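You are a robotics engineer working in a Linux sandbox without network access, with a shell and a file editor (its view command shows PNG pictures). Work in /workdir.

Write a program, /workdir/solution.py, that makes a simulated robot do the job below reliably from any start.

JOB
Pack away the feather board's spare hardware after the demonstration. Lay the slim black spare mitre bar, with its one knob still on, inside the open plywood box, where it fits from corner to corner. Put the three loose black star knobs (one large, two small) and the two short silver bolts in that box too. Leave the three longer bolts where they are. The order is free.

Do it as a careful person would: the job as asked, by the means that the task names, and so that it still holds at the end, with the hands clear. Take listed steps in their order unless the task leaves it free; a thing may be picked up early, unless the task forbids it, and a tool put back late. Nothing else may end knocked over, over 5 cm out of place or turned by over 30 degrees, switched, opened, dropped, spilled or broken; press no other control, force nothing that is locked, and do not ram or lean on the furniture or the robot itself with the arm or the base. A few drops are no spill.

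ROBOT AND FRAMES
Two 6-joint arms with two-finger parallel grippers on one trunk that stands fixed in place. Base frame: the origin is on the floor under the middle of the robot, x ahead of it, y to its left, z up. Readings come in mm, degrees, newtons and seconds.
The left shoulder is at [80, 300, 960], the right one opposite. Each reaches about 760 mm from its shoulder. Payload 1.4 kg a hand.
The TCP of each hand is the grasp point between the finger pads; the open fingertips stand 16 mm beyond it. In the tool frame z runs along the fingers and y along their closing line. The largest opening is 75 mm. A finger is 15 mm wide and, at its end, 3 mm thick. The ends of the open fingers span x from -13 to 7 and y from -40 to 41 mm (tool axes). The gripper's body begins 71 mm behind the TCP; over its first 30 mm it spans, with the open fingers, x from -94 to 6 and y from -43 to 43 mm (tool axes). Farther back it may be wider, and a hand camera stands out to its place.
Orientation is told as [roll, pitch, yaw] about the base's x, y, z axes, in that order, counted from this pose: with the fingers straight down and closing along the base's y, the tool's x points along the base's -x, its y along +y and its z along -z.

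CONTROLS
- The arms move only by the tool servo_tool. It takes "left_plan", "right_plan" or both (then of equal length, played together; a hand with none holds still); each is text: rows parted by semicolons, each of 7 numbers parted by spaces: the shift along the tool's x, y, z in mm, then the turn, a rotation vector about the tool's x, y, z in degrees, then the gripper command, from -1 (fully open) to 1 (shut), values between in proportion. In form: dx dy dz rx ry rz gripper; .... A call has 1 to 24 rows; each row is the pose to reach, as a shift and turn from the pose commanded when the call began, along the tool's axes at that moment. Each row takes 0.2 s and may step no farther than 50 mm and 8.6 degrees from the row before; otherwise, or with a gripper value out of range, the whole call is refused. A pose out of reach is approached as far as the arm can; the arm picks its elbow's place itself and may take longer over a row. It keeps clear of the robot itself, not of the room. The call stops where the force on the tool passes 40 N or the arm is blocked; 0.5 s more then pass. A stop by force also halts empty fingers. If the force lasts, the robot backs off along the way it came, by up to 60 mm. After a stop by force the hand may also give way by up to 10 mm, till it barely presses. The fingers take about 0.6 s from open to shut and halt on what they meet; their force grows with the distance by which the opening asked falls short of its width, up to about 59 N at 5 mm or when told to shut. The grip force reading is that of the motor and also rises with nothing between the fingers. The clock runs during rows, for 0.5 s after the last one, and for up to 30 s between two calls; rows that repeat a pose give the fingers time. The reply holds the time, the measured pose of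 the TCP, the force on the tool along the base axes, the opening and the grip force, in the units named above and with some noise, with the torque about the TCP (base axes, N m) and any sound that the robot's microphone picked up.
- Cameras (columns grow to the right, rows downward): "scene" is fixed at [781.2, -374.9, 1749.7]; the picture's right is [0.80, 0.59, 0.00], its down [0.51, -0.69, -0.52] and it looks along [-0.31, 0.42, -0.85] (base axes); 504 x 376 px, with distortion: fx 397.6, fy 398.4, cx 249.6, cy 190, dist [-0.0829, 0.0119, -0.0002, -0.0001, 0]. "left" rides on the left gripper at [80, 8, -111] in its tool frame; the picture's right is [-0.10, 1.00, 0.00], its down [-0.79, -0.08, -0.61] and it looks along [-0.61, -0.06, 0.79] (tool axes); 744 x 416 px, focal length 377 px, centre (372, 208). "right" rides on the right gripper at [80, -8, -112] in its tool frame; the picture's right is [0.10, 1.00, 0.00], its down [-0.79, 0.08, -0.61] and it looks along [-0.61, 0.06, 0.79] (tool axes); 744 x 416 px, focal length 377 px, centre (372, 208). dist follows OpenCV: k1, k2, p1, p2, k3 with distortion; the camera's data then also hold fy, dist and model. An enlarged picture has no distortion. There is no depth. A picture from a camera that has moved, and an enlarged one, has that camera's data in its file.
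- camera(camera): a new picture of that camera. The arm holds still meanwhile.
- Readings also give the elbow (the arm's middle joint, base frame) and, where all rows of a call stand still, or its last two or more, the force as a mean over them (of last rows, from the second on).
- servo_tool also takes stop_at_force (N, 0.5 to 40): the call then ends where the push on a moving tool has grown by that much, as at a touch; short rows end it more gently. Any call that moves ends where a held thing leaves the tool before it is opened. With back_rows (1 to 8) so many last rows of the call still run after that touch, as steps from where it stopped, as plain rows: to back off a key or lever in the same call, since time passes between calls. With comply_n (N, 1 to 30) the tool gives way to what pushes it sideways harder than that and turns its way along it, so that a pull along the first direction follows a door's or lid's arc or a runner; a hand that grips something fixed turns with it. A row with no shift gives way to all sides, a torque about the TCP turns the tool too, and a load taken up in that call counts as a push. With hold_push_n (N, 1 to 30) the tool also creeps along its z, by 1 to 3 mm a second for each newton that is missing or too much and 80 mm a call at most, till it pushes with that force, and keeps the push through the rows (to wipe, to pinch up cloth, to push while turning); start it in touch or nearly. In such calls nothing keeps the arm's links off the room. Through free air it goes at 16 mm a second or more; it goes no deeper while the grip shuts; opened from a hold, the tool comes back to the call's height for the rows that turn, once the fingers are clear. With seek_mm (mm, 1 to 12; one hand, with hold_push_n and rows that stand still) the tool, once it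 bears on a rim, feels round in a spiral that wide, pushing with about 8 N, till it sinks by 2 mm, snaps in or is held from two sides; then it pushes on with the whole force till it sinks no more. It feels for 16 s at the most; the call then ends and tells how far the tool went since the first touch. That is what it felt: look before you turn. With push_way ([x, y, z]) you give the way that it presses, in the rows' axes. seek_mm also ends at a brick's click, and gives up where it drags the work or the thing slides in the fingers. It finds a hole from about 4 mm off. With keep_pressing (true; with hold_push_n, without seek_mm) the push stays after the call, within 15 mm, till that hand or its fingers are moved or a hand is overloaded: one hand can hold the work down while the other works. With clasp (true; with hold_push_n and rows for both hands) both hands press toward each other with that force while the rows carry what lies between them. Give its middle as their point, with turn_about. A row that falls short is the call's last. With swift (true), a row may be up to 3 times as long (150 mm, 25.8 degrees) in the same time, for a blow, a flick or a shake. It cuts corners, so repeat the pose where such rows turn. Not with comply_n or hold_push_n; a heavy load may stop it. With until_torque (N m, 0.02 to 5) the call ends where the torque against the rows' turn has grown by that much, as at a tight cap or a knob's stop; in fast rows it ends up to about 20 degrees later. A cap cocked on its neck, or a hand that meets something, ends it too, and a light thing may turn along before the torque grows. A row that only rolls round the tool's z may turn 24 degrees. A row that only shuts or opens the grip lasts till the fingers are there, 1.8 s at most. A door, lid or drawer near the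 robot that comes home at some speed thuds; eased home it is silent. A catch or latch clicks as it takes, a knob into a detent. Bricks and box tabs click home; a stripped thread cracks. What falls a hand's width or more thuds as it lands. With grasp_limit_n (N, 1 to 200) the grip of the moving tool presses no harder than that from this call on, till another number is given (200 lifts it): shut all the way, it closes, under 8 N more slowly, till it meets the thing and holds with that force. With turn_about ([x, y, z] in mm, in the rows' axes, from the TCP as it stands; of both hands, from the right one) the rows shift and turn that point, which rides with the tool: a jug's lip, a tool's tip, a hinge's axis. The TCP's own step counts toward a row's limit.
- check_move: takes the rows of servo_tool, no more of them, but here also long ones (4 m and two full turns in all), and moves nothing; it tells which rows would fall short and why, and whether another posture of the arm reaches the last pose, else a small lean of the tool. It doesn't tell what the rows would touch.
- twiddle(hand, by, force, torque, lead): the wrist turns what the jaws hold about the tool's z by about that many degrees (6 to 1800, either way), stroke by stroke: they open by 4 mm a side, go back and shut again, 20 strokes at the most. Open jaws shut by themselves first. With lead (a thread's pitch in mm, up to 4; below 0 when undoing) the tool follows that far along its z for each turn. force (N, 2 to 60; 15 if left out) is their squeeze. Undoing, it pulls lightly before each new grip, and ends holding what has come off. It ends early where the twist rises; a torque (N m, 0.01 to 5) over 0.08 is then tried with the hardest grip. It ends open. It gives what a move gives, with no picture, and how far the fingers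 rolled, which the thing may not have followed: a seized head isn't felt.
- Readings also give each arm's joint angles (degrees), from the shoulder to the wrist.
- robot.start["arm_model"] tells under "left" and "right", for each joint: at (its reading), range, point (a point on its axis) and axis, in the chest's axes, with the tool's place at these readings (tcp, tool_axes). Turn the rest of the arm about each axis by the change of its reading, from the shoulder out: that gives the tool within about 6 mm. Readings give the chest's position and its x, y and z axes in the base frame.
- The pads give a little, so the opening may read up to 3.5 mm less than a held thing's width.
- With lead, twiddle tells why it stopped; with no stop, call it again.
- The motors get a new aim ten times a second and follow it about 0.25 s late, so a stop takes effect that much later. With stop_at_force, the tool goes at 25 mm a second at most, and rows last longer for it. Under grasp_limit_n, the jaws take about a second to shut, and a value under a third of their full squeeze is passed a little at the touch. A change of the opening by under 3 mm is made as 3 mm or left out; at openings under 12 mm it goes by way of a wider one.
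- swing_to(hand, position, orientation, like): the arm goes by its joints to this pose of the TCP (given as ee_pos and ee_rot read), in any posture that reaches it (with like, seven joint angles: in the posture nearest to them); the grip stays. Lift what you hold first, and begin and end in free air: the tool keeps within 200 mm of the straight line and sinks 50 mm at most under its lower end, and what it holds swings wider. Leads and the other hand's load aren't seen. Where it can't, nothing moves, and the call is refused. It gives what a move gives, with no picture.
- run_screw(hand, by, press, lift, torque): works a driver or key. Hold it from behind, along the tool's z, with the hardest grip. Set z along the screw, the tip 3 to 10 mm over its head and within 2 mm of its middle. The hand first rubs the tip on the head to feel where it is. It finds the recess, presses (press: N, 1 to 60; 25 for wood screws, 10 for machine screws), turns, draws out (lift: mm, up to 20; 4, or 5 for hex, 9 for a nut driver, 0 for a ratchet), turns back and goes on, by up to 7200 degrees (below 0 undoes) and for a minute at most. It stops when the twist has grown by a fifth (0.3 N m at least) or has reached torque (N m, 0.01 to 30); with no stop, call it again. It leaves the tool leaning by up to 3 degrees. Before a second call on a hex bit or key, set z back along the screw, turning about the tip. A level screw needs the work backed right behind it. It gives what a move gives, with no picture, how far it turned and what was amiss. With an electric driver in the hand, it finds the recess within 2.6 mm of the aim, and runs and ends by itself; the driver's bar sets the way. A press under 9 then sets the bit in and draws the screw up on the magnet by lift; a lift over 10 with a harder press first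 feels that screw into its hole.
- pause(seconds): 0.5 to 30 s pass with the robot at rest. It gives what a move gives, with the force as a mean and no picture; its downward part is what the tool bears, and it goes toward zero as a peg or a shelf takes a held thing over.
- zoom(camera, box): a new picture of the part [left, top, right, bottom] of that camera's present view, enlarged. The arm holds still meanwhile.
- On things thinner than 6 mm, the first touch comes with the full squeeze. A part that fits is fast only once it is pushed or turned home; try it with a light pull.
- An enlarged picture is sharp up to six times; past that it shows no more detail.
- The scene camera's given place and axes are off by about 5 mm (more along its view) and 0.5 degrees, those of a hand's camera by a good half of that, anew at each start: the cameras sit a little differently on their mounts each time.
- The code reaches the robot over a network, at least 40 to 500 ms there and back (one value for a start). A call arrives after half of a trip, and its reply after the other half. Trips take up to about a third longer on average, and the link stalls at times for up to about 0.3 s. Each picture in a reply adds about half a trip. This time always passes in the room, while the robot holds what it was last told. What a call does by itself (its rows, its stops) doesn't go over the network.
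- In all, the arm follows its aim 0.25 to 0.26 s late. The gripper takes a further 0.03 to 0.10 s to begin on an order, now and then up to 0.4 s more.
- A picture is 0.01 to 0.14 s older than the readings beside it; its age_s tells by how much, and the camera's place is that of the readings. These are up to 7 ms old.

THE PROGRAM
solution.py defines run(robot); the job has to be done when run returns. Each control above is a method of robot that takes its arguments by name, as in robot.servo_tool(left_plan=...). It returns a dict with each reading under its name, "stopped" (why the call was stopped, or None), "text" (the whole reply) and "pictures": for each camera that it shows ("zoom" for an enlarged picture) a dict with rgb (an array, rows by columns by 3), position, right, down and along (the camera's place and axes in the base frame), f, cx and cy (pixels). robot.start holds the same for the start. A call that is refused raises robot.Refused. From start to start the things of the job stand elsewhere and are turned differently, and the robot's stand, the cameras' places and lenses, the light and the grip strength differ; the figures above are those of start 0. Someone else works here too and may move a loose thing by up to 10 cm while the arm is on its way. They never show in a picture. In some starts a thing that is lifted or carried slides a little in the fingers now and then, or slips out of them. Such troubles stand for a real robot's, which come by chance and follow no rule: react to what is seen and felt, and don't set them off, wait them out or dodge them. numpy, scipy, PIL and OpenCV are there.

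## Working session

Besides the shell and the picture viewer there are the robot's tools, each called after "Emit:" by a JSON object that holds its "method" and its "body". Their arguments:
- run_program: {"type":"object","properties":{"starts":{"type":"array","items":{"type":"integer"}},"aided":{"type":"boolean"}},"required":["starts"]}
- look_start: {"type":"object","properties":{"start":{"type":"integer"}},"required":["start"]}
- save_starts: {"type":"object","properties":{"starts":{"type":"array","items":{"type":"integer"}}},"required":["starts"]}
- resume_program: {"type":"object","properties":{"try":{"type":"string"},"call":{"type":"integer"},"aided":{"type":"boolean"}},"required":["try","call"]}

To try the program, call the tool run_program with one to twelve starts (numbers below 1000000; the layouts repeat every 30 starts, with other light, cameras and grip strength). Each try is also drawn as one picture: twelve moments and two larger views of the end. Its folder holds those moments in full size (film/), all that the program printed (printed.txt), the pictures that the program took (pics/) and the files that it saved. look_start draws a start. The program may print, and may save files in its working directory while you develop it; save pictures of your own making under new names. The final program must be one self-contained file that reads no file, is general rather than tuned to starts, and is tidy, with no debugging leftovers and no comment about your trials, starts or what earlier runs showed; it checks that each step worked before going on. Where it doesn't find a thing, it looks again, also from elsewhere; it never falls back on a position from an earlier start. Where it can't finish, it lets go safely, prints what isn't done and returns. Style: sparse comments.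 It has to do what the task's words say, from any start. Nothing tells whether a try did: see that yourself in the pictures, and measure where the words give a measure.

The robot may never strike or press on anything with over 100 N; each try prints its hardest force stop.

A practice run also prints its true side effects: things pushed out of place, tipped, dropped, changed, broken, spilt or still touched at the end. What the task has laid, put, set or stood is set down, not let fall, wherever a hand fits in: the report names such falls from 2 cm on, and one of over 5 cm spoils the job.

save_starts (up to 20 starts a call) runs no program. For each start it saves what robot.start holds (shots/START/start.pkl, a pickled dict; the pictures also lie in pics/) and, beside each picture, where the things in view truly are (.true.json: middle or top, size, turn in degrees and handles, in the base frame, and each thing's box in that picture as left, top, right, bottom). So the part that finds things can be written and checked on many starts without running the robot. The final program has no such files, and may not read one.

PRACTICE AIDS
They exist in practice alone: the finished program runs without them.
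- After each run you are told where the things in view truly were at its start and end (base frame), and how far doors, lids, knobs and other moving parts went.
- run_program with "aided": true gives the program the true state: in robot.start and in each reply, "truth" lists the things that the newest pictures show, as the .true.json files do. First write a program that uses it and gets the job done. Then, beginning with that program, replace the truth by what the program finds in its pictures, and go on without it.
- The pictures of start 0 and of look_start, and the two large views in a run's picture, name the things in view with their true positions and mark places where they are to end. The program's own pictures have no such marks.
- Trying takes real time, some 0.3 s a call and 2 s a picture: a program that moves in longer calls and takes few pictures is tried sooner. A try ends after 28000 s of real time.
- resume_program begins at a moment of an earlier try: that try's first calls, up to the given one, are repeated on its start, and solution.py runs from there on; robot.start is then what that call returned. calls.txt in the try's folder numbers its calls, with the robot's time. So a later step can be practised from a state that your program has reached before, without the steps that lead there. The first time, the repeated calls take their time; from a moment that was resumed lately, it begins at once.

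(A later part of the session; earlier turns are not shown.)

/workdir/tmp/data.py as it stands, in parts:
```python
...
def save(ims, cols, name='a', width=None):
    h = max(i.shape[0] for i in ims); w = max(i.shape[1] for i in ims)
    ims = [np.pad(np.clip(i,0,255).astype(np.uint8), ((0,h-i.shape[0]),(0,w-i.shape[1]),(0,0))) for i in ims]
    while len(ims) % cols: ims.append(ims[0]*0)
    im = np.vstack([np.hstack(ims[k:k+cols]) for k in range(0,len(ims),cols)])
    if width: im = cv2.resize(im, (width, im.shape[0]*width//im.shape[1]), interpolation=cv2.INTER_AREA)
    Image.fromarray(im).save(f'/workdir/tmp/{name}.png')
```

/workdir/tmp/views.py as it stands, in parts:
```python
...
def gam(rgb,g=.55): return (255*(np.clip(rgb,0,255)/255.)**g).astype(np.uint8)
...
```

View /workdir/runs/041_start103/film.png

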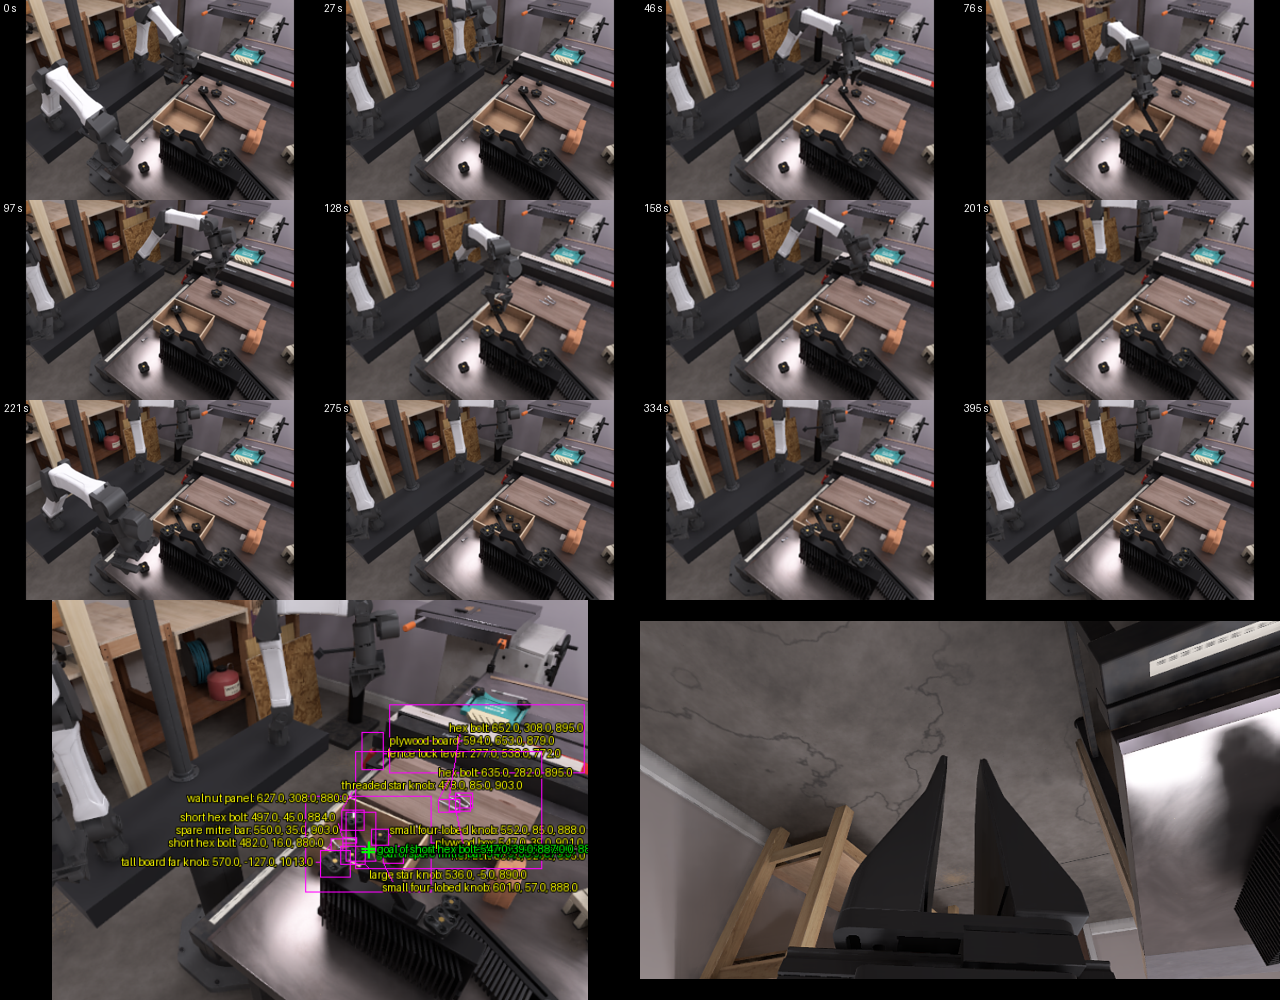

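Emit:
{"method": "run_program", "body": {"starts": [104,105,106,107,108,109,110,111,112]}}

```text
start 104: the program ran to its end; ended at 414 s after 261 calls; force stops 0; side effects: none; picture: runs/042_start104/film.png
truly, at the start (base frame, mm): spare mitre bar middle [589.0, 227.0, 918.0], turned 144.0 degrees; plywood box top [508.0, 49.0, 875.0], turned 175.0 degrees; large star knob middle [577.0, 310.0, 905.0], turned 110.0 degrees; plywood box middle [508.0, 49.0, 901.0], turned 175.0 degrees; small four-lobed knob middle [467.0, -237.0, 883.0], turned -20.0 degrees; small four-lobed knob middle [497.0, 401.0, 903.0], turned -174.0 degrees; short hex bolt middle [462.0, 203.0, 894.0], turned 179.0 degrees; short hex bolt middle [452.0, -118.0, 874.0], turned -180.0 degrees; threaded star knob middle [518.0, 278.0, 918.0], turned 144.0 degrees; fence lock lever middle [277.0, 538.0, 772.0], turned to -0.0 degrees (shut 0.0, open 70.0); tall board far knob middle [570.0, -127.0, 1013.0], turned to 0.0 degrees (shut 0.0, open 270.0); walnut panel middle [627.0, 308.0, 880.0], turned 88.0 degrees; tall board comb middle [696.0, -162.0, 939.0], slid to 0.0 (shut 0.0, open 9.0); hex bolt middle [635.0, 283.0, 894.0], turned -94.0 degrees; tall board side knob middle [675.0, -104.0, 930.0], turned to 0.0 degrees (shut 0.0, open 270.0); tall black feather board middle [697.0, -127.0, 944.0], turned -180.0 degrees
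truly, at the end (base frame, mm): spare mitre bar middle [511.0, 45.0, 903.0], turned 139.0 degrees; plywood box top [508.0, 49.0, 875.0], turned 175.0 degrees; large star knob middle [487.0, 5.0, 890.0], turned 5.0 degrees; plywood box middle [508.0, 49.0, 901.0], turned 175.0 degrees; small four-lobed knob middle [524.0, 81.0, 888.0], turned 17.0 degrees; small four-lobed knob middle [581.0, 52.0, 888.0], turned 129.0 degrees; short hex bolt middle [437.0, 46.0, 880.0], turned -107.0 degrees; short hex bolt middle [482.0, 53.0, 886.0], turned 140.0 degrees; fence lock lever middle [277.0, 538.0, 772.0], turned to -0.0 degrees (shut 0.0, open 70.0); threaded star knob middle [446.0, 102.0, 903.0], turned 139.0 degrees; walnut panel middle [627.0, 308.0, 880.0], turned 88.0 degrees; plywood board middle [594.0, 653.0, 879.0], turned 90.0 degrees; hex bolt middle [635.0, 282.0, 895.0], turned -87.0 degrees; tall board far knob middle [570.0, -127.0, 1013.0], turned to 0.0 degrees (shut 0.0, open 270.0)
truly, parts that move: fence lock lever turns from 0 (shut) to 70 (open) degrees: -0 at the start, -0 to -0 on the way, -0 at the end; tall board far knob turns from 0 (shut) to 270 (open) degrees: 0 at the start, 0 to 0 on the way, 0 at the end; tall board comb slides from 0 (shut) to 9 (open) mm: 0 at the start, 0 to 0 on the way, 0 at the end; tall board side knob turns from 0 (shut) to 270 (open) degrees: 0 at the start, 0 to 0 on the way, 0 at the end; hold-down arm turns from 0 (shut) to 60 (open) degrees: -0 at the start, -0 to -0 on the way, -0 at the end; tall board near knob turns from 0 (shut) to 270 (open) degrees: 0 at the start, 0 to 0 on the way, 0 at the end; small board magnet knob turns from 0 (shut) to 180 (open) degrees: -0 at the start, -0 to -0 on the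 way, -0 at the end; rip fence slides from -90 (shut) to 360 (open) mm: 0 at the start, 0 to 0 on the way, 0 at the end
Setback: the large knob has moved
The bar, three knobs and two short bolts are in the box.

start 105: the program ran to its end; ended at 449 s after 261 calls; force stops 0; side effects: none; picture: runs/042_start105/film.png
truly, at the start (base frame, mm): spare mitre bar middle [539.0, 227.0, 918.0], turned 144.0 degrees; plywood box top [469.0, 37.0, 875.0], turned 167.0 degrees; large star knob middle [527.0, 310.0, 905.0], turned 110.0 degrees; plywood box middle [469.0, 37.0, 901.0], turned 167.0 degrees; small four-lobed knob middle [401.0, -174.0, 883.0], turned -4.0 degrees; small four-lobed knob middle [498.0, 396.0, 903.0], turned -154.0 degrees; short hex bolt middle [412.0, 203.0, 894.0], turned 179.0 degrees; short hex bolt middle [402.0, -118.0, 874.0], turned -180.0 degrees; threaded star knob middle [468.0, 278.0, 918.0], turned 144.0 degrees; walnut panel middle [577.0, 308.0, 880.0], turned 88.0 degrees; fence lock lever middle [227.0, 538.0, 772.0], turned to -0.0 degrees (shut 0.0, open 70.0); hex bolt middle [585.0, 283.0, 894.0], turned -94.0 degrees; hex bolt middle [602.0, 310.0, 894.0], turned -102.0 degrees; tall board far knob middle [520.0, -127.0, 1013.0], turned to 0.0 degrees (shut 0.0, open 270.0); hex bolt middle [608.0, 330.0, 894.0], turned -116.0 degrees; tall board comb middle [646.0, -162.0, 939.0], slid to 0.0 (shut 0.0, open 9.0)
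truly, at the end (base frame, mm): spare mitre bar middle [477.0, 29.0, 903.0], turned 130.0 degrees; plywood box top [469.0, 37.0, 875.0], turned 168.0 degrees; large star knob middle [441.0, -4.0, 890.0], turned 21.0 degrees; plywood box middle [469.0, 37.0, 901.0], turned 168.0 degrees; small four-lobed knob middle [493.0, 70.0, 888.0], turned -20.0 degrees; small four-lobed knob middle [538.0, 45.0, 888.0], turned -150.0 degrees; short hex bolt middle [539.0, 14.0, 880.0], turned -136.0 degrees; short hex bolt middle [491.0, -16.0, 885.0], turned 128.0 degrees; fence lock lever middle [227.0, 538.0, 772.0], turned to -0.0 degrees (shut 0.0, open 70.0); walnut panel middle [577.0, 308.0, 880.0], turned 88.0 degrees; hex bolt middle [585.0, 282.0, 895.0], turned -88.0 degrees; threaded star knob middle [421.0, 96.0, 903.0], turned 130.0 degrees; hex bolt middle [607.0, 329.0, 895.0], turned -111.0 degrees; hex bolt middle [602.0, 309.0, 895.0], turned -97.0 degrees; plywood board middle [544.0, 653.0, 879.0], turned 90.0 degrees; tall board far knob middle [520.0, -127.0, 1013.0], turned to 0.0 degrees (shut 0.0, open 270.0)
truly, parts that move: fence lock lever turns from 0 (shut) to 70 (open) degrees: -0 at the start, -0 to -0 on the way, -0 at the end; tall board far knob turns from 0 (shut) to 270 (open) degrees: 0 at the start, 0 to 0 on the way, 0 at the end; tall board comb slides from 0 (shut) to 9 (open) mm: 0 at the start, 0 to 0 on the way, 0 at the end; tall board side knob turns from 0 (shut) to 270 (open) degrees: 0 at the start, 0 to 0 on the way, 0 at the end; hold-down arm turns from 0 (shut) to 60 (open) degrees: -0 at the start, -0 to -0 on the way, -0 at the end; small board magnet knob turns from 0 (shut) to 180 (open) degrees: -0 at the start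, -0 to -0 on the way, -0 at the end; rip fence slides from -90 (shut) to 360 (open) mm: 0 at the start, 0 to 0 on the way, 0 at the end; small magnetic board comb slides from 0 (shut) to 8 (open) mm: -0 at the start, -0 to -0 on the way, -0 at the end
The bar, three knobs and two short bolts are in the box.

start 106: the program ran to its end; ended at 390 s after 267 calls; force stops 0; side effects: none; picture: runs/042_start106/film.png
truly, at the start (base frame, mm): spare mitre bar middle [539.0, 177.0, 918.0], turned 144.0 degrees; plywood box top [547.0, -30.0, 875.0], turned 3.0 degrees; large star knob middle [527.0, 260.0, 905.0], turned 110.0 degrees; plywood box middle [547.0, -30.0, 901.0], turned 3.0 degrees; small four-lobed knob middle [501.0, -272.0, 883.0], turned 38.0 degrees; small four-lobed knob middle [418.0, 334.0, 903.0], turned -90.0 degrees; short hex bolt middle [412.0, 153.0, 894.0], turned 179.0 degrees; short hex bolt middle [402.0, -168.0, 874.0], turned -180.0 degrees; threaded star knob middle [468.0, 228.0, 918.0], turned 144.0 degrees; walnut panel middle [577.0, 258.0, 880.0], turned 88.0 degrees; tall board far knob middle [520.0, -177.0, 1013.0], turned to 0.0 degrees (shut 0.0, open 270.0); hex bolt middle [585.0, 233.0, 894.0], turned -94.0 degrees; hex bolt middle [602.0, 260.0, 894.0], turned -102.0 degrees; hex bolt middle [608.0, 280.0, 894.0], turned -116.0 degrees; tall board comb middle [646.0, -212.0, 939.0], slid to 0.0 (shut 0.0, open 9.0); tall black feather board middle [647.0, -177.0, 944.0], turned -180.0 degrees
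truly, at the end (base frame, mm): spare mitre bar middle [550.0, -34.0, 903.0], turned 145.0 degrees; plywood box top [547.0, -30.0, 875.0], turned 3.0 degrees; large star knob middle [516.0, -39.0, 890.0], turned 105.0 degrees; plywood box middle [547.0, -30.0, 901.0], turned 3.0 degrees; small four-lobed knob middle [557.0, 3.0, 888.0], turned -13.0 degrees; small four-lobed knob middle [602.0, -8.0, 888.0], turned 174.0 degrees; short hex bolt middle [479.0, -94.0, 880.0], turned 100.0 degrees; short hex bolt middle [553.0, -78.0, 880.0], turned 86.0 degrees; fence lock lever middle [227.0, 488.0, 772.0], turned to -0.0 degrees (shut 0.0, open 70.0); plywood board middle [544.0, 603.0, 879.0], turned 90.0 degrees; tall board far knob middle [520.0, -177.0, 1013.0], turned to 0.0 degrees (shut 0.0, open 270.0); walnut panel middle [577.0, 258.0, 880.0], turned 88.0 degrees; teal board fifth feather middle [465.0, 733.0, 880.0], turned to 0.0 degrees (shut 0.0, open 14.0); hex bolt middle [607.0, 279.0, 895.0], turned -110.0 degrees; hex bolt middle [585.0, 232.0, 895.0], turned -86.0 degrees; hex bolt middle [602.0, 259.0, 895.0], turned -95.0 degrees
truly, parts that move: tall board far knob turns from 0 (shut) to 270 (open) degrees: 0 at the start, 0 to 0 on the way, 0 at the end; tall board comb slides from 0 (shut) to 9 (open) mm: 0 at the start, 0 to 0 on the way, 0 at the end; hold-down arm turns from 0 (shut) to 60 (open) degrees: -0 at the start, -0 to -0 on the way, -0 at the end; teal board fifth feather turns from 0 (shut) to 14 (open) degrees: 0 at the start, 0 to 0 on the way, 0 at the end; teal board fourth feather turns from 0 (shut) to 14 (open) degrees: 0 at the start, 0 to 0 on the way, 0 at the end; fence lock lever turns from 0 (shut) to 70 (open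) degrees: -0 at the start, -0 to -0 on the way, -0 at the end; tall board side knob turns from 0 (shut) to 270 (open) degrees: 0 at the start, 0 to 0 on the way, 0 at the end; flat board far knob turns from 0 (shut) to 270 (open) degrees: 0 at the start, 0 to 0 on the way, 0 at the end
The bar, three knobs and two short bolts are in the box.

start 107: the program ran to its end; ended at 412 s after 289 calls; force stops 0; side effects: none; picture: runs/042_start107/film.png
truly, at the start (base frame, mm): spare mitre bar middle [589.0, 127.0, 918.0], turned 144.0 degrees; plywood box top [510.0, -70.0, 875.0], turned 90.0 degrees; large star knob middle [577.0, 210.0, 905.0], turned 110.0 degrees; plywood box middle [510.0, -70.0, 901.0], turned 90.0 degrees; small four-lobed knob middle [593.0, -373.0, 883.0], turned -50.0 degrees; small four-lobed knob middle [500.0, 268.0, 903.0], turned -111.0 degrees; short hex bolt middle [462.0, 103.0, 894.0], turned 179.0 degrees; fence lock lever middle [277.0, 438.0, 772.0], turned to -0.0 degrees (shut 0.0, open 70.0); tall board far knob middle [570.0, -227.0, 1013.0], turned to 0.0 degrees (shut 0.0, open 270.0); threaded star knob middle [518.0, 178.0, 918.0], turned 144.0 degrees; tall board side knob middle [675.0, -204.0, 930.0], turned to 0.0 degrees (shut 0.0, open 270.0); tall board comb middle [696.0, -262.0, 939.0], slid to 0.0 (shut 0.0, open 9.0); tall black feather board middle [697.0, -227.0, 944.0], turned -180.0 degrees; hold-down arm middle [672.0, -229.0, 1041.0], turned to -0.0 degrees (shut 0.0, open 60.0); walnut panel middle [627.0, 208.0, 880.0], turned 88.0 degrees; hex bolt middle [635.0, 183.0, 894.0], turned -94.0 degrees
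truly, at the end (base frame, mm): spare mitre bar middle [520.0, -71.0, 903.0], turned 127.0 degrees; plywood box top [512.0, -72.0, 875.0], turned 91.0 degrees; large star knob middle [498.0, -126.0, 890.0], turned 113.0 degrees; plywood box middle [512.0, -72.0, 901.0], turned 91.0 degrees; small four-lobed knob middle [476.0, -64.0, 888.0], turned -41.0 degrees; small four-lobed knob middle [552.0, -35.0, 888.0], turned -134.0 degrees; short hex bolt middle [587.0, -86.0, 880.0], turned 169.0 degrees; tall board far knob middle [570.0, -227.0, 1013.0], turned to 0.0 degrees (shut 0.0, open 270.0); plywood board middle [594.0, 553.0, 879.0], turned 90.0 degrees
truly, parts that move: fence lock lever turns from 0 (shut) to 70 (open) degrees: -0 at the start, -0 to -0 on the way, -0 at the end; tall board far knob turns from 0 (shut) to 270 (open) degrees: 0 at the start, 0 to 0 on the way, 0 at the end; tall board side knob turns from 0 (shut) to 270 (open) degrees: 0 at the start, 0 to 0 on the way, 0 at the end; tall board comb slides from 0 (shut) to 9 (open) mm: 0 at the start, 0 to 0 on the way, 0 at the end; hold-down arm turns from 0 (shut) to 60 (open) degrees: -0 at the start, -0 to -0 on the way, -0 at the end; tall board near knob turns from 0 (shut) to 270 (open) degrees: 0 at the start, 0 to 0 on the way, 0 at the end; small board magnet knob turns from 0 (shut) to 180 (open) degrees: -0 at the start, -0 to -0 on the way, -0 at the end; flat board far knob turns from 0 (shut) to 270 (open) degrees: 0 at the start, 0 to 0 on the way, 0 at the end
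Setback: the bar does not go down into the box
Setback: the small knob has moved
The bar, three knobs and two short bolts are in the box.

start 108: the program ran to its end; ended at 451 s after 285 calls; force stops 0; side effects: none; picture: runs/042_start108/film.png
truly, at the start (base frame, mm): spare mitre bar middle [589.0, 77.0, 918.0], turned 144.0 degrees; plywood box top [569.0, -125.0, 875.0], turned -11.0 degrees; large star knob middle [577.0, 160.0, 905.0], turned 110.0 degrees; plywood box middle [569.0, -125.0, 901.0], turned -11.0 degrees; small four-lobed knob middle [431.0, -401.0, 883.0], turned 4.0 degrees; small four-lobed knob middle [513.0, 261.0, 903.0], turned -59.0 degrees; short hex bolt middle [462.0, 53.0, 894.0], turned 179.0 degrees; short hex bolt middle [452.0, -268.0, 874.0], turned -180.0 degrees; threaded star knob middle [518.0, 128.0, 918.0], turned 144.0 degrees; tall board far knob middle [570.0, -277.0, 1013.0], turned to 0.0 degrees (shut 0.0, open 270.0); walnut panel middle [627.0, 158.0, 880.0], turned 88.0 degrees; hex bolt middle [635.0, 133.0, 894.0], turned -94.0 degrees; hex bolt middle [652.0, 160.0, 894.0], turned -102.0 degrees; hex bolt middle [658.0, 180.0, 894.0], turned -116.0 degrees; tall board side knob middle [675.0, -254.0, 930.0], turned to 0.0 degrees (shut 0.0, open 270.0); tall board comb middle [696.0, -312.0, 939.0], slid to 0.0 (shut 0.0, open 9.0)
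truly, at the end (base frame, mm): spare mitre bar middle [571.0, -134.0, 903.0], turned 132.0 degrees; plywood box top [569.0, -125.0, 875.0], turned -11.0 degrees; large star knob middle [558.0, -149.0, 890.0], turned 80.0 degrees; plywood box middle [569.0, -125.0, 901.0], turned -11.0 degrees; small four-lobed knob middle [606.0, -104.0, 888.0], turned 74.0 degrees; small four-lobed knob middle [501.0, -152.0, 888.0], turned -90.0 degrees; short hex bolt middle [565.0, -98.0, 880.0], turned -168.0 degrees; short hex bolt middle [635.0, -147.0, 879.0], turned 80.0 degrees; tall board far knob middle [570.0, -277.0, 1013.0], turned to 0.0 degrees (shut 0.0, open 270.0); plywood board middle [594.0, 503.0, 879.0], turned 90.0 degrees; hold-down arm middle [672.0, -279.0, 1041.0], turned to -0.0 degrees (shut 0.0, open 60.0)
truly, parts that move: tall board far knob turns from 0 (shut) to 270 (open) degrees: 0 at the start, 0 to 0 on the way, 0 at the end; tall board side knob turns from 0 (shut) to 270 (open) degrees: 0 at the start, 0 to 0 on the way, 0 at the end; tall board comb slides from 0 (shut) to 9 (open) mm: 0 at the start, 0 to 0 on the way, 0 at the end; hold-down arm turns from 0 (shut) to 60 (open) degrees: -0 at the start, -0 to -0 on the way, -0 at the end; flat board far knob turns from 0 (shut) to 270 (open) degrees: 0 at the start, 0 to 0 on the way, 0 at the end; tall board near knob turns from 0 (shut) to 270 (open) degrees: 0 at the start, 0 to 0 on the way, 0 at the end; small board magnet knob turns from 0 (shut) to 180 (open) degrees: -0 at the start, -0 to -0 on the way, -0 at the end; rip fence slides from -90 (shut) to 360 (open) mm: 0 at the start, 0 to 0 on the way, 0 at the end
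Setback: the large knob has moved
The bar, three knobs and two short bolts are in the box.

start 109: the program ran to its end; ended at 1837 s after 1005 calls; force stops 0; side effects: none; picture: runs/042_start109/film.png
truly, at the start (base frame, mm): spare mitre bar middle [589.0, 227.0, 918.0], turned 144.0 degrees; plywood box top [536.0, 1.0, 875.0], turned 0.0 degrees; large star knob middle [577.0, 310.0, 905.0], turned 110.0 degrees; plywood box middle [536.0, 1.0, 901.0], turned 0.0 degrees; small four-lobed knob middle [508.0, -282.0, 883.0], turned 45.0 degrees; small four-lobed knob middle [493.0, 402.0, 903.0], turned 29.0 degrees; short hex bolt middle [462.0, 203.0, 894.0], turned 179.0 degrees; short hex bolt middle [452.0, -118.0, 874.0], turned -180.0 degrees; threaded star knob middle [518.0, 278.0, 918.0], turned 144.0 degrees; fence lock lever middle [277.0, 538.0, 772.0], turned to -0.0 degrees (shut 0.0, open 70.0); tall board far knob middle [570.0, -127.0, 1013.0], turned to 0.0 degrees (shut 0.0, open 270.0); walnut panel middle [627.0, 308.0, 880.0], turned 88.0 degrees; hex bolt middle [635.0, 283.0, 894.0], turned -94.0 degrees; tall board comb middle [696.0, -162.0, 939.0], slid to 0.0 (shut 0.0, open 9.0); tall board side knob middle [675.0, -104.0, 930.0], turned to 0.0 degrees (shut 0.0, open 270.0); hex bolt middle [652.0, 310.0, 894.0], turned -102.0 degrees
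truly, at the end (base frame, mm): spare mitre bar middle [544.0, -7.0, 903.0], turned 143.0 degrees; plywood box top [536.0, 1.0, 875.0], turned 0.0 degrees; large star knob middle [767.0, 396.0, 905.0], turned 5.0 degrees; plywood box middle [536.0, 1.0, 901.0], turned 0.0 degrees; small four-lobed knob middle [553.0, 45.0, 888.0], turned 59.0 degrees; small four-lobed knob middle [508.0, -37.0, 888.0], turned -71.0 degrees; short hex bolt middle [617.0, 9.0, 880.0], turned -134.0 degrees; short hex bolt middle [573.0, -9.0, 885.0], turned 151.0 degrees; fence lock lever middle [277.0, 538.0, 772.0], turned to -0.0 degrees (shut 0.0, open 70.0); walnut panel middle [627.0, 308.0, 880.0], turned 88.0 degrees; tall board far knob middle [570.0, -127.0, 1013.0], turned to 0.0 degrees (shut 0.0, open 270.0); plywood board middle [594.0, 653.0, 879.0], turned 90.0 degrees; hex bolt middle [635.0, 282.0, 895.0], turned -87.0 degrees; hex bolt middle [657.0, 329.0, 895.0], turned -111.0 degrees; hex bolt middle [652.0, 309.0, 895.0], turned -97.0 degrees
truly, parts that move: fence lock lever turns from 0 (shut) to 70 (open) degrees: -0 at the start, -0 to -0 on the way, -0 at the end; tall board far knob turns from 0 (shut) to 270 (open) degrees: 0 at the start, 0 to 0 on the way, 0 at the end; tall board comb slides from 0 (shut) to 9 (open) mm: 0 at the start, 0 to 0 on the way, 0 at the end; tall board side knob turns from 0 (shut) to 270 (open) degrees: 0 at the start, 0 to 0 on the way, 0 at the end; hold-down arm turns from 0 (shut) to 60 (open) degrees: -0 at the start, -0 to -0 on the way, -0 at the end; flat board far knob turns from 0 (shut) to 270 (open) degrees: 0 at the start, 0 to 0 on the way, 0 at the end; small board magnet knob turns from 0 (shut) to 180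 (open) degrees: -0 at the start, -0 to -0 on the way, -0 at the end; small magnetic board comb slides from 0 (shut) to 8 (open) mm: -0 at the start, -0 to -0 on the way, -0 at the end
Setback: the large knob has moved
Setback: the fingers missed the large knob
Setback: the large knob is not where it was seen
Setback: the small knob is not where it was seen
Setback: the small knob is not where it was seen
Setback: the large knob is not where it was seen
Setback: the small knob is not where it was seen
Setback: the large knob is not where it was seen
Setback: the small knob is not where it was seen
Setback: the large knob is not where it was seen
Setback: the large knob is not where it was seen
Setback: the small knob is not where it was seen
Not done, not seen to be in the box: 1 knob.

start 110: the program ran to its end; ended at 372 s after 268 calls; force stops 0; side effects: short hex bolt was let fall 2 cm into its place; picture: runs/042_start110/film.png
truly, at the start (base frame, mm): spare mitre bar middle [589.0, 177.0, 918.0], turned 144.0 degrees; plywood box top [484.0, -28.0, 875.0], turned 89.0 degrees; large star knob middle [577.0, 260.0, 905.0], turned 110.0 degrees; plywood box middle [484.0, -28.0, 901.0], turned 89.0 degrees; small four-lobed knob middle [484.0, -288.0, 883.0], turned -13.0 degrees; small four-lobed knob middle [530.0, 348.0, 903.0], turned 163.0 degrees; short hex bolt middle [462.0, 153.0, 894.0], turned 179.0 degrees; short hex bolt middle [452.0, -168.0, 874.0], turned -180.0 degrees; fence lock lever middle [277.0, 488.0, 772.0], turned to -0.0 degrees (shut 0.0, open 70.0); threaded star knob middle [518.0, 228.0, 918.0], turned 144.0 degrees; tall board far knob middle [570.0, -177.0, 1013.0], turned to 0.0 degrees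 (shut 0.0, open 270.0); tall board comb middle [696.0, -212.0, 939.0], slid to 0.0 (shut 0.0, open 9.0); tall board side knob middle [675.0, -154.0, 930.0], turned to 0.0 degrees (shut 0.0, open 270.0); walnut panel middle [627.0, 258.0, 880.0], turned 88.0 degrees; tall black feather board middle [697.0, -177.0, 944.0], turned -180.0 degrees; hold-down arm middle [672.0, -179.0, 1041.0], turned to -0.0 degrees (shut 0.0, open 60.0)
truly, at the end (base frame, mm): spare mitre bar middle [498.0, -40.0, 903.0], turned 125.0 degrees; plywood box top [486.0, -32.0, 875.0], turned 89.0 degrees; large star knob middle [536.0, -2.0, 890.0], turned 122.0 degrees; plywood box middle [486.0, -32.0, 901.0], turned 89.0 degrees; small four-lobed knob middle [443.0, -44.0, 888.0], turned -42.0 degrees; small four-lobed knob middle [476.0, -106.0, 888.0], turned 56.0 degrees; short hex bolt middle [495.0, -73.0, 884.0], turned 79.0 degrees; short hex bolt middle [539.0, -62.0, 879.0], turned -2.0 degrees; fence lock lever middle [277.0, 488.0, 772.0], turned to -0.0 degrees (shut 0.0, open 70.0); tall board far knob middle [570.0, -177.0, 1013.0], turned to 0.0 degrees (shut 0.0, open 270.0); plywood board middle [594.0, 603.0, 879.0], turned 90.0 degrees; teal board fifth feather middle [515.0, 733.0, 880.0], turned to 0.0 degrees (shut 0.0, open 14.0); walnut panel middle [627.0, 258.0, 880.0], turned 88.0 degrees; teal board fourth feather middle [539.0, 733.0, 880.0], turned to 0.0 degrees (shut 0.0, open 14.0)
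truly, parts that move: fence lock lever turns from 0 (shut) to 70 (open) degrees: -0 at the start, -0 to -0 on the way, -0 at the end; tall board far knob turns from 0 (shut) to 270 (open) degrees: 0 at the start, 0 to 0 on the way, 0 at the end; tall board comb slides from 0 (shut) to 9 (open) mm: 0 at the start, 0 to 0 on the way, 0 at the end; tall board side knob turns from 0 (shut) to 270 (open) degrees: 0 at the start, 0 to 0 on the way, 0 at the end; hold-down arm turns from 0 (shut) to 60 (open) degrees: -0 at the start, -0 to -0 on the way, -0 at the end; tall board near knob turns from 0 (shut) to 270 (open) degrees: 0 at the start, 0 to 0 on the way, 0 at the end; teal board fifth feather turns from 0 (shut) to 14 (open) degrees: 0 at the start, 0 to 0 on the way, 0 at the end; small board magnet knob turns from 0 (shut) to 180 (open) degrees: -0 at the start, -0 to -0 on the way, -0 at the end
Setback: the box has moved
The bar, three knobs and two short bolts are in the box.

start 111: the program ran to its end; ended at 365 s after 267 calls; force stops 0; side effects: none; picture: runs/042_start111/film.png
truly, at the start (base frame, mm): spare mitre bar middle [589.0, 177.0, 918.0], turned 144.0 degrees; plywood box top [510.0, -20.0, 875.0], turned 90.0 degrees; large star knob middle [577.0, 260.0, 905.0], turned 110.0 degrees; plywood box middle [510.0, -20.0, 901.0], turned 90.0 degrees; small four-lobed knob middle [579.0, -343.0, 883.0], turned 16.0 degrees; small four-lobed knob middle [501.0, 309.0, 903.0], turned -13.0 degrees; short hex bolt middle [462.0, 153.0, 894.0], turned 179.0 degrees; short hex bolt middle [452.0, -168.0, 874.0], turned -180.0 degrees; fence lock lever middle [277.0, 488.0, 772.0], turned to -0.0 degrees (shut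 0.0, open 70.0); threaded star knob middle [518.0, 228.0, 918.0], turned 144.0 degrees; tall board far knob middle [570.0, -177.0, 1013.0], turned to 0.0 degrees (shut 0.0, open 270.0); tall board comb middle [696.0, -212.0, 939.0], slid to 0.0 (shut 0.0, open 9.0); tall board side knob middle [675.0, -154.0, 930.0], turned to 0.0 degrees (shut 0.0, open 270.0); walnut panel middle [627.0, 258.0, 880.0], turned 88.0 degrees; tall black feather board middle [697.0, -177.0, 944.0], turned -180.0 degrees; hold-down arm middle [672.0, -179.0, 1041.0], turned to -0.0 degrees (shut 0.0, open 60.0)
truly, at the end (base frame, mm): spare mitre bar middle [521.0, -27.0, 903.0], turned 125.0 degrees; plywood box top [510.0, -21.0, 875.0], turned 90.0 degrees; large star knob middle [559.0, 12.0, 890.0], turned 129.0 degrees; plywood box middle [510.0, -21.0, 901.0], turned 90.0 degrees; small four-lobed knob middle [460.0, -21.0, 888.0], turned 45.0 degrees; small four-lobed knob middle [493.0, -72.0, 888.0], turned -63.0 degrees; short hex bolt middle [504.0, -36.0, 880.0], turned -160.0 degrees; short hex bolt middle [540.0, -109.0, 880.0], turned -81.0 degrees; tall board far knob middle [570.0, -177.0, 1013.0], turned to 0.0 degrees (shut 0.0, open 270.0); plywood board middle [594.0, 603.0, 879.0], turned 90.0 degrees; walnut panel middle [627.0, 258.0, 880.0], turned 88.0 degrees; threaded star knob middle [471.0, 45.0, 903.0], turned 125.0 degrees; hex bolt middle [635.0, 233.0, 895.0], turned -88.0 degrees
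truly, parts that move: fence lock lever turns from 0 (shut) to 70 (open) degrees: -0 at the start, -0 to -0 on the way, -0 at the end; tall board far knob turns from 0 (shut) to 270 (open) degrees: 0 at the start, 0 to 0 on the way, 0 at the end; tall board comb slides from 0 (shut) to 9 (open) mm: 0 at the start, 0 to 0 on the way, 0 at the end; tall board side knob turns from 0 (shut) to 270 (open) degrees: 0 at the start, 0 to 0 on the way, 0 at the end; hold-down arm turns from 0 (shut) to 60 (open) degrees: -0 at the start, -0 to -0 on the way, -0 at the end; tall board near knob turns from 0 (shut) to 270 (open) degrees: 0 at the start, 0 to 0 on the way, 0 at the end; small board magnet knob turns from 0 (shut) to 180 (open) degrees: -0 at the start, -0 to -0 on the way, -0 at the end; rip fence slides from -90 (shut) to 360 (open) mm: 0 at the start, 0 to 0 on the way, 0 at the end
The bar, three knobs and two short bolts are in the box.

start 112: the program ran to its end; ended at 369 s after 268 calls; force stops 0; side effects: none; picture: runs/042_start112/film.png
truly, at the start (base frame, mm): spare mitre bar middle [639.0, 177.0, 918.0], turned 144.0 degrees; plywood box top [577.0, -31.0, 875.0], turned -11.0 degrees; large star knob middle [627.0, 260.0, 905.0], turned 110.0 degrees; plywood box middle [577.0, -31.0, 901.0], turned -11.0 degrees; small four-lobed knob middle [625.0, -275.0, 883.0], turned -57.0 degrees; small four-lobed knob middle [494.0, 261.0, 903.0], turned 80.0 degrees; short hex bolt middle [512.0, 153.0, 894.0], turned 179.0 degrees; short hex bolt middle [502.0, -168.0, 874.0], turned -180.0 degrees; threaded star knob middle [568.0, 228.0, 918.0], turned 144.0 degrees; tall board far knob middle [620.0, -177.0,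 1013.0], turned to 0.0 degrees (shut 0.0, open 270.0); walnut panel middle [677.0, 258.0, 880.0], turned 88.0 degrees; hex bolt middle [685.0, 233.0, 894.0], turned -94.0 degrees; hex bolt middle [702.0, 260.0, 894.0], turned -102.0 degrees; hex bolt middle [708.0, 280.0, 894.0], turned -116.0 degrees; tall board comb middle [746.0, -212.0, 939.0], slid to 0.0 (shut 0.0, open 9.0); tall black feather board middle [747.0, -177.0, 944.0], turned -180.0 degrees
truly, at the end (base frame, mm): spare mitre bar middle [579.0, -37.0, 903.0], turned 132.0 degrees; plywood box top [578.0, -31.0, 875.0], turned -11.0 degrees; large star knob middle [532.0, -55.0, 890.0], turned 89.0 degrees; plywood box middle [578.0, -31.0, 901.0], turned -11.0 degrees; small four-lobed knob middle [642.0, -36.0, 888.0], turned -79.0 degrees; small four-lobed knob middle [600.0, 4.0, 888.0], turned 49.0 degrees; short hex bolt middle [581.0, -91.0, 880.0], turned -134.0 degrees; short hex bolt middle [594.0, -53.0, 887.0], turned 137.0 degrees; fence lock lever middle [327.0, 488.0, 772.0], turned to -0.0 degrees (shut 0.0, open 70.0); tall board far knob middle [620.0, -177.0, 1013.0], turned to 0.0 degrees (shut 0.0, open 270.0)
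truly, parts that move: tall board far knob turns from 0 (shut) to 270 (open) degrees: 0 at the start, 0 to 0 on the way, 0 at the end; tall board comb slides from 0 (shut) to 9 (open) mm: 0 at the start, 0 to 0 on the way, 0 at the end; hold-down arm turns from 0 (shut) to 60 (open) degrees: -0 at the start, -0 to -0 on the way, -0 at the end; tall board near knob turns from 0 (shut) to 270 (open) degrees: 0 at the start, 0 to 0 on the way, 0 at the end; fence lock lever turns from 0 (shut) to 70 (open) degrees: -0 at the start, -0 to -0 on the way, -0 at the end; tall board side knob turns from 0 (shut) to 270 (open) degrees: 0 at the start, 0 to 0 on the way, 0 at the end; small board magnet knob turns from 0 (shut) to 180 (open) degrees: -0 at the start, -0 to -0 on the way, -0 at the end; rip fence slides from -90 (shut) to 360 (open) mm: 0 at the start, 0 to 0 on the way, 0 at the end
The bar, three knobs and two short bolts are in the box.
```

```bash
cd /workdir; ls runs/042_start109/film; ls runs/042_start109/pics | grep png | head -60 | tr '\n' ' '; sed -n 55,125p runs/042_start109/calls.txt | tr -s ' ' | cut -c1-60 | paste - - - - 
```

```text
00_0s.png
01_99s.png
02_239s.png
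03_455s.png
04_603s.png
05_850s.png
06_1067s.png
07_1216s.png
08_1370s.png
09_1518s.png
10_1674s.png
11_1837s.png
000_left.png 000_right.png 000_scene.png 006_scene.png 007_zoom.png 008_zoom.png 009_zoom.png 010_zoom.png 011_zoom.png 012_zoom.png 015_left.png 016_scene.png 018_left.png 019_scene.png 021_left.png 022_scene.png 024_left.png 025_scene.png 030_left.png 045_left.png 048_left.png 052_left.png 071_left.png 073_left.png 074_scene.png 077_left.png 080_scene.png 082_left.png 085_left.png 086_scene.png 090_left.png 1005_scene.png 1006_zoom.png 1007_zoom.png 1008_zoom.png 1009_zoom.png 1010_zoom.png 1011_zoom.png 1013_right.png 1015_right.png 1017_right.png 1018_scene.png 101_left.png 1021_right.png 1033_right.png 1035_right.png 1039_right.png 105_left.png 109_left.png 124_left.png 127_left.png 129_left.png 130_scene.png 134_left.png 147_scene.png 149_left.png 151_left.png 153_left.png 156_left.png 158_left.png 55 93.3 s servo_tool	56 94.3 s servo_tool	57 95.4 s servo_tool	58 96.8 s servo_tool
59 99.4 s servo_tool	60 99.7 s camera	61 104.1 s servo_tool	62 104.4 s camera
63 104.9 s camera	64 108.4 s servo_tool	65 110.0 s servo_tool	66 110.3 s camera
67 112.2 s servo_tool	68 112.5 s camera	69 116.1 s servo_tool	70 116.5 s camera
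71 118.6 s servo_tool	72 118.9 s camera	73 119.5 s camera	74 125.2 s servo_tool
75 126.8 s servo_tool	76 127.2 s camera	77 128.4 s servo_tool	78 129.6 s servo_tool
79 130.9 s servo_tool	80 132.1 s servo_tool	81 133.2 s servo_tool	82 134.4 s servo_tool
83 135.8 s servo_tool	84 137.5 s servo_tool	85 139.5 s servo_tool	86 139.8 s camera
87 150.0 s servo_tool	88 151.7 s servo_tool	89 152.0 s camera	90 153.4 s servo_tool
91 154.5 s servo_tool	92 155.5 s servo_tool	93 155.8 s camera	94 157.1 s servo_tool
95 158.1 s servo_tool	96 159.6 s servo_tool	97 161.0 s servo_tool	98 162.5 s servo_tool
99 163.9 s servo_tool	100 165.4 s servo_tool	101 166.5 s servo_tool	102 167.6 s servo_tool
103 168.6 s servo_tool	104 170.2 s servo_tool	105 172.5 s servo_tool	106 172.8 s camera
107 177.4 s servo_tool	108 177.7 s camera	109 179.8 s servo_tool	110 180.2 s camera
111 180.7 s camera	112 185.1 s servo_tool	113 186.7 s servo_tool	114 187.9 s servo_tool
115 188.2 s camera	116 189.4 s servo_tool	117 190.5 s servo_tool	118 191.7 s servo_tool
119 192.9 s servo_tool	120 194.2 s servo_tool	121 195.2 s servo_tool	122 196.8 s servo_tool
123 198.2 s servo_tool	124 200.1 s servo_tool	125 202.3 s servo_tool	
```

View /workdir/runs/042_start109/film.png

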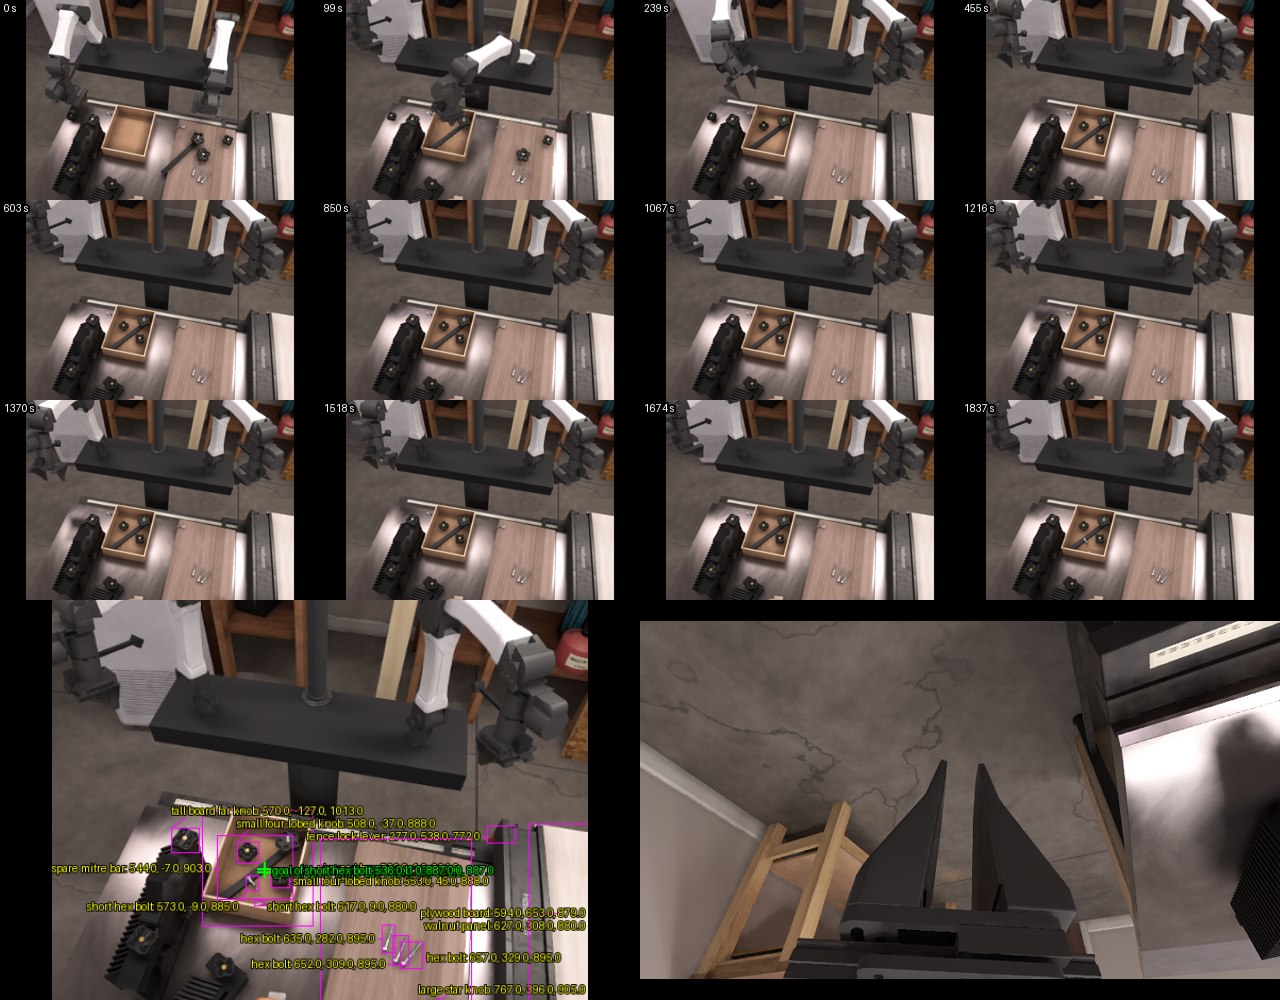

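```bash
cd /workdir/tmp && cat > pics.py <<'E'
from data import *
from views import gam
d=glob.glob(f'/workdir/runs/{sys.argv[1]}*')[0]; ims=[]
for n in sys.argv[2:]:
    f=glob.glob(f'{d}/pics/{int(n):03d}_*.png')[0]; im=cv2.imread(f)[...,::-1].astype(np.float32); im=gam(im,.75)
    if 'left' in f or 'right' in f: im=im[::-1,::-1]
    im=cv2.resize(np.ascontiguousarray(im),(int(416*im.shape[1]/im.shape[0]),416)); im=np.pad(im,((0,0),(0,744-im.shape[1]),(0,0))); cv2.putText(im,n,(5,20),0,.7,(255,255,0),2); ims.append(im)
save(ims,3 if len(ims)>4 else 2,width=1800 if len(ims)>4 else 1488)
E
python3 pics.py 042_start109 73 74 77 80 82 85 86 90 101
```

```text
(no output)
```

View /workdir/tmp/a.png

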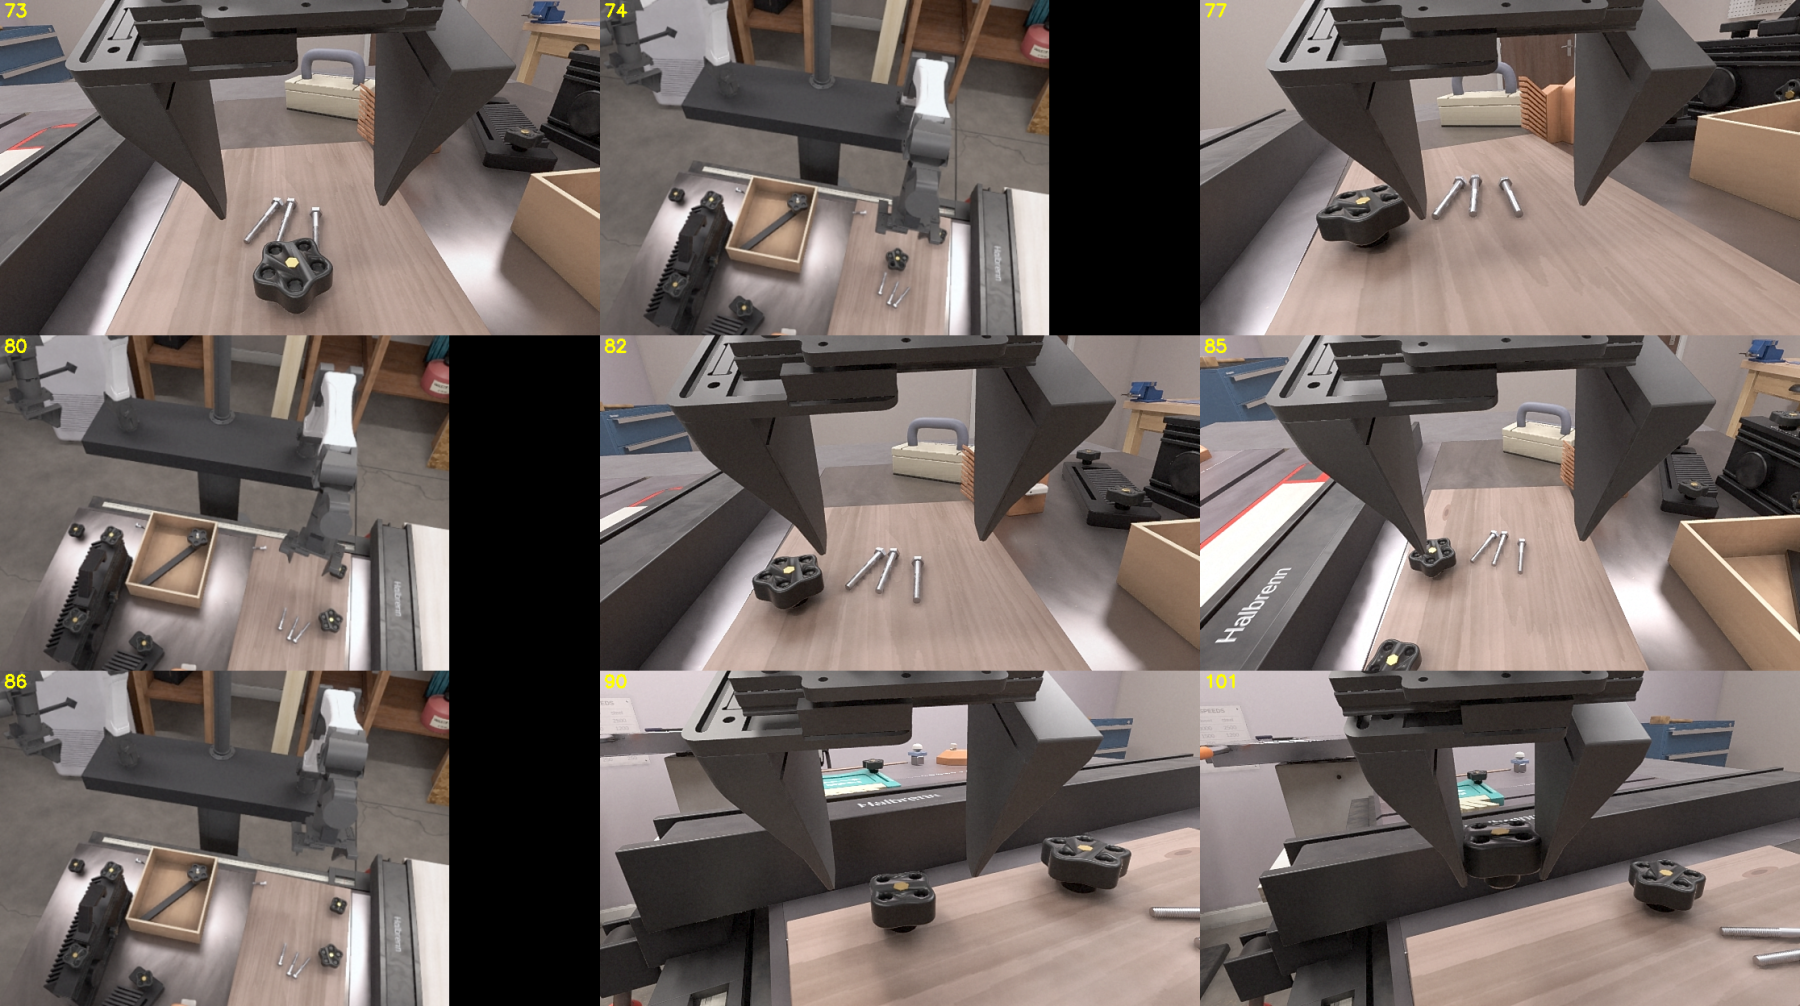

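```bash
cd /workdir/tmp && ls ../runs/042_start109/pics | grep png | sort -n | sed -n 35,75p | tr '\n' ' '; python3 pics.py 042_start109 124 127 129 130 134 147 149 151 153
```

```text
124_left.png 127_left.png 129_left.png 130_scene.png 134_left.png 147_scene.png 149_left.png 151_left.png 153_left.png 156_left.png 158_left.png 160_left.png 162_left.png 165_left.png 166_scene.png 169_right.png 170_scene.png 172_right.png 173_scene.png 175_right.png 176_scene.png 178_right.png 179_scene.png 182_right.png 194_right.png 197_right.png 200_right.png 213_right.png 216_scene.png 217_zoom.png 218_zoom.png 219_zoom.png 220_zoom.png 221_zoom.png 222_zoom.png 223_scene.png 224_zoom.png 225_zoom.png 226_zoom.png 227_zoom.png 228_zoom.png 
```

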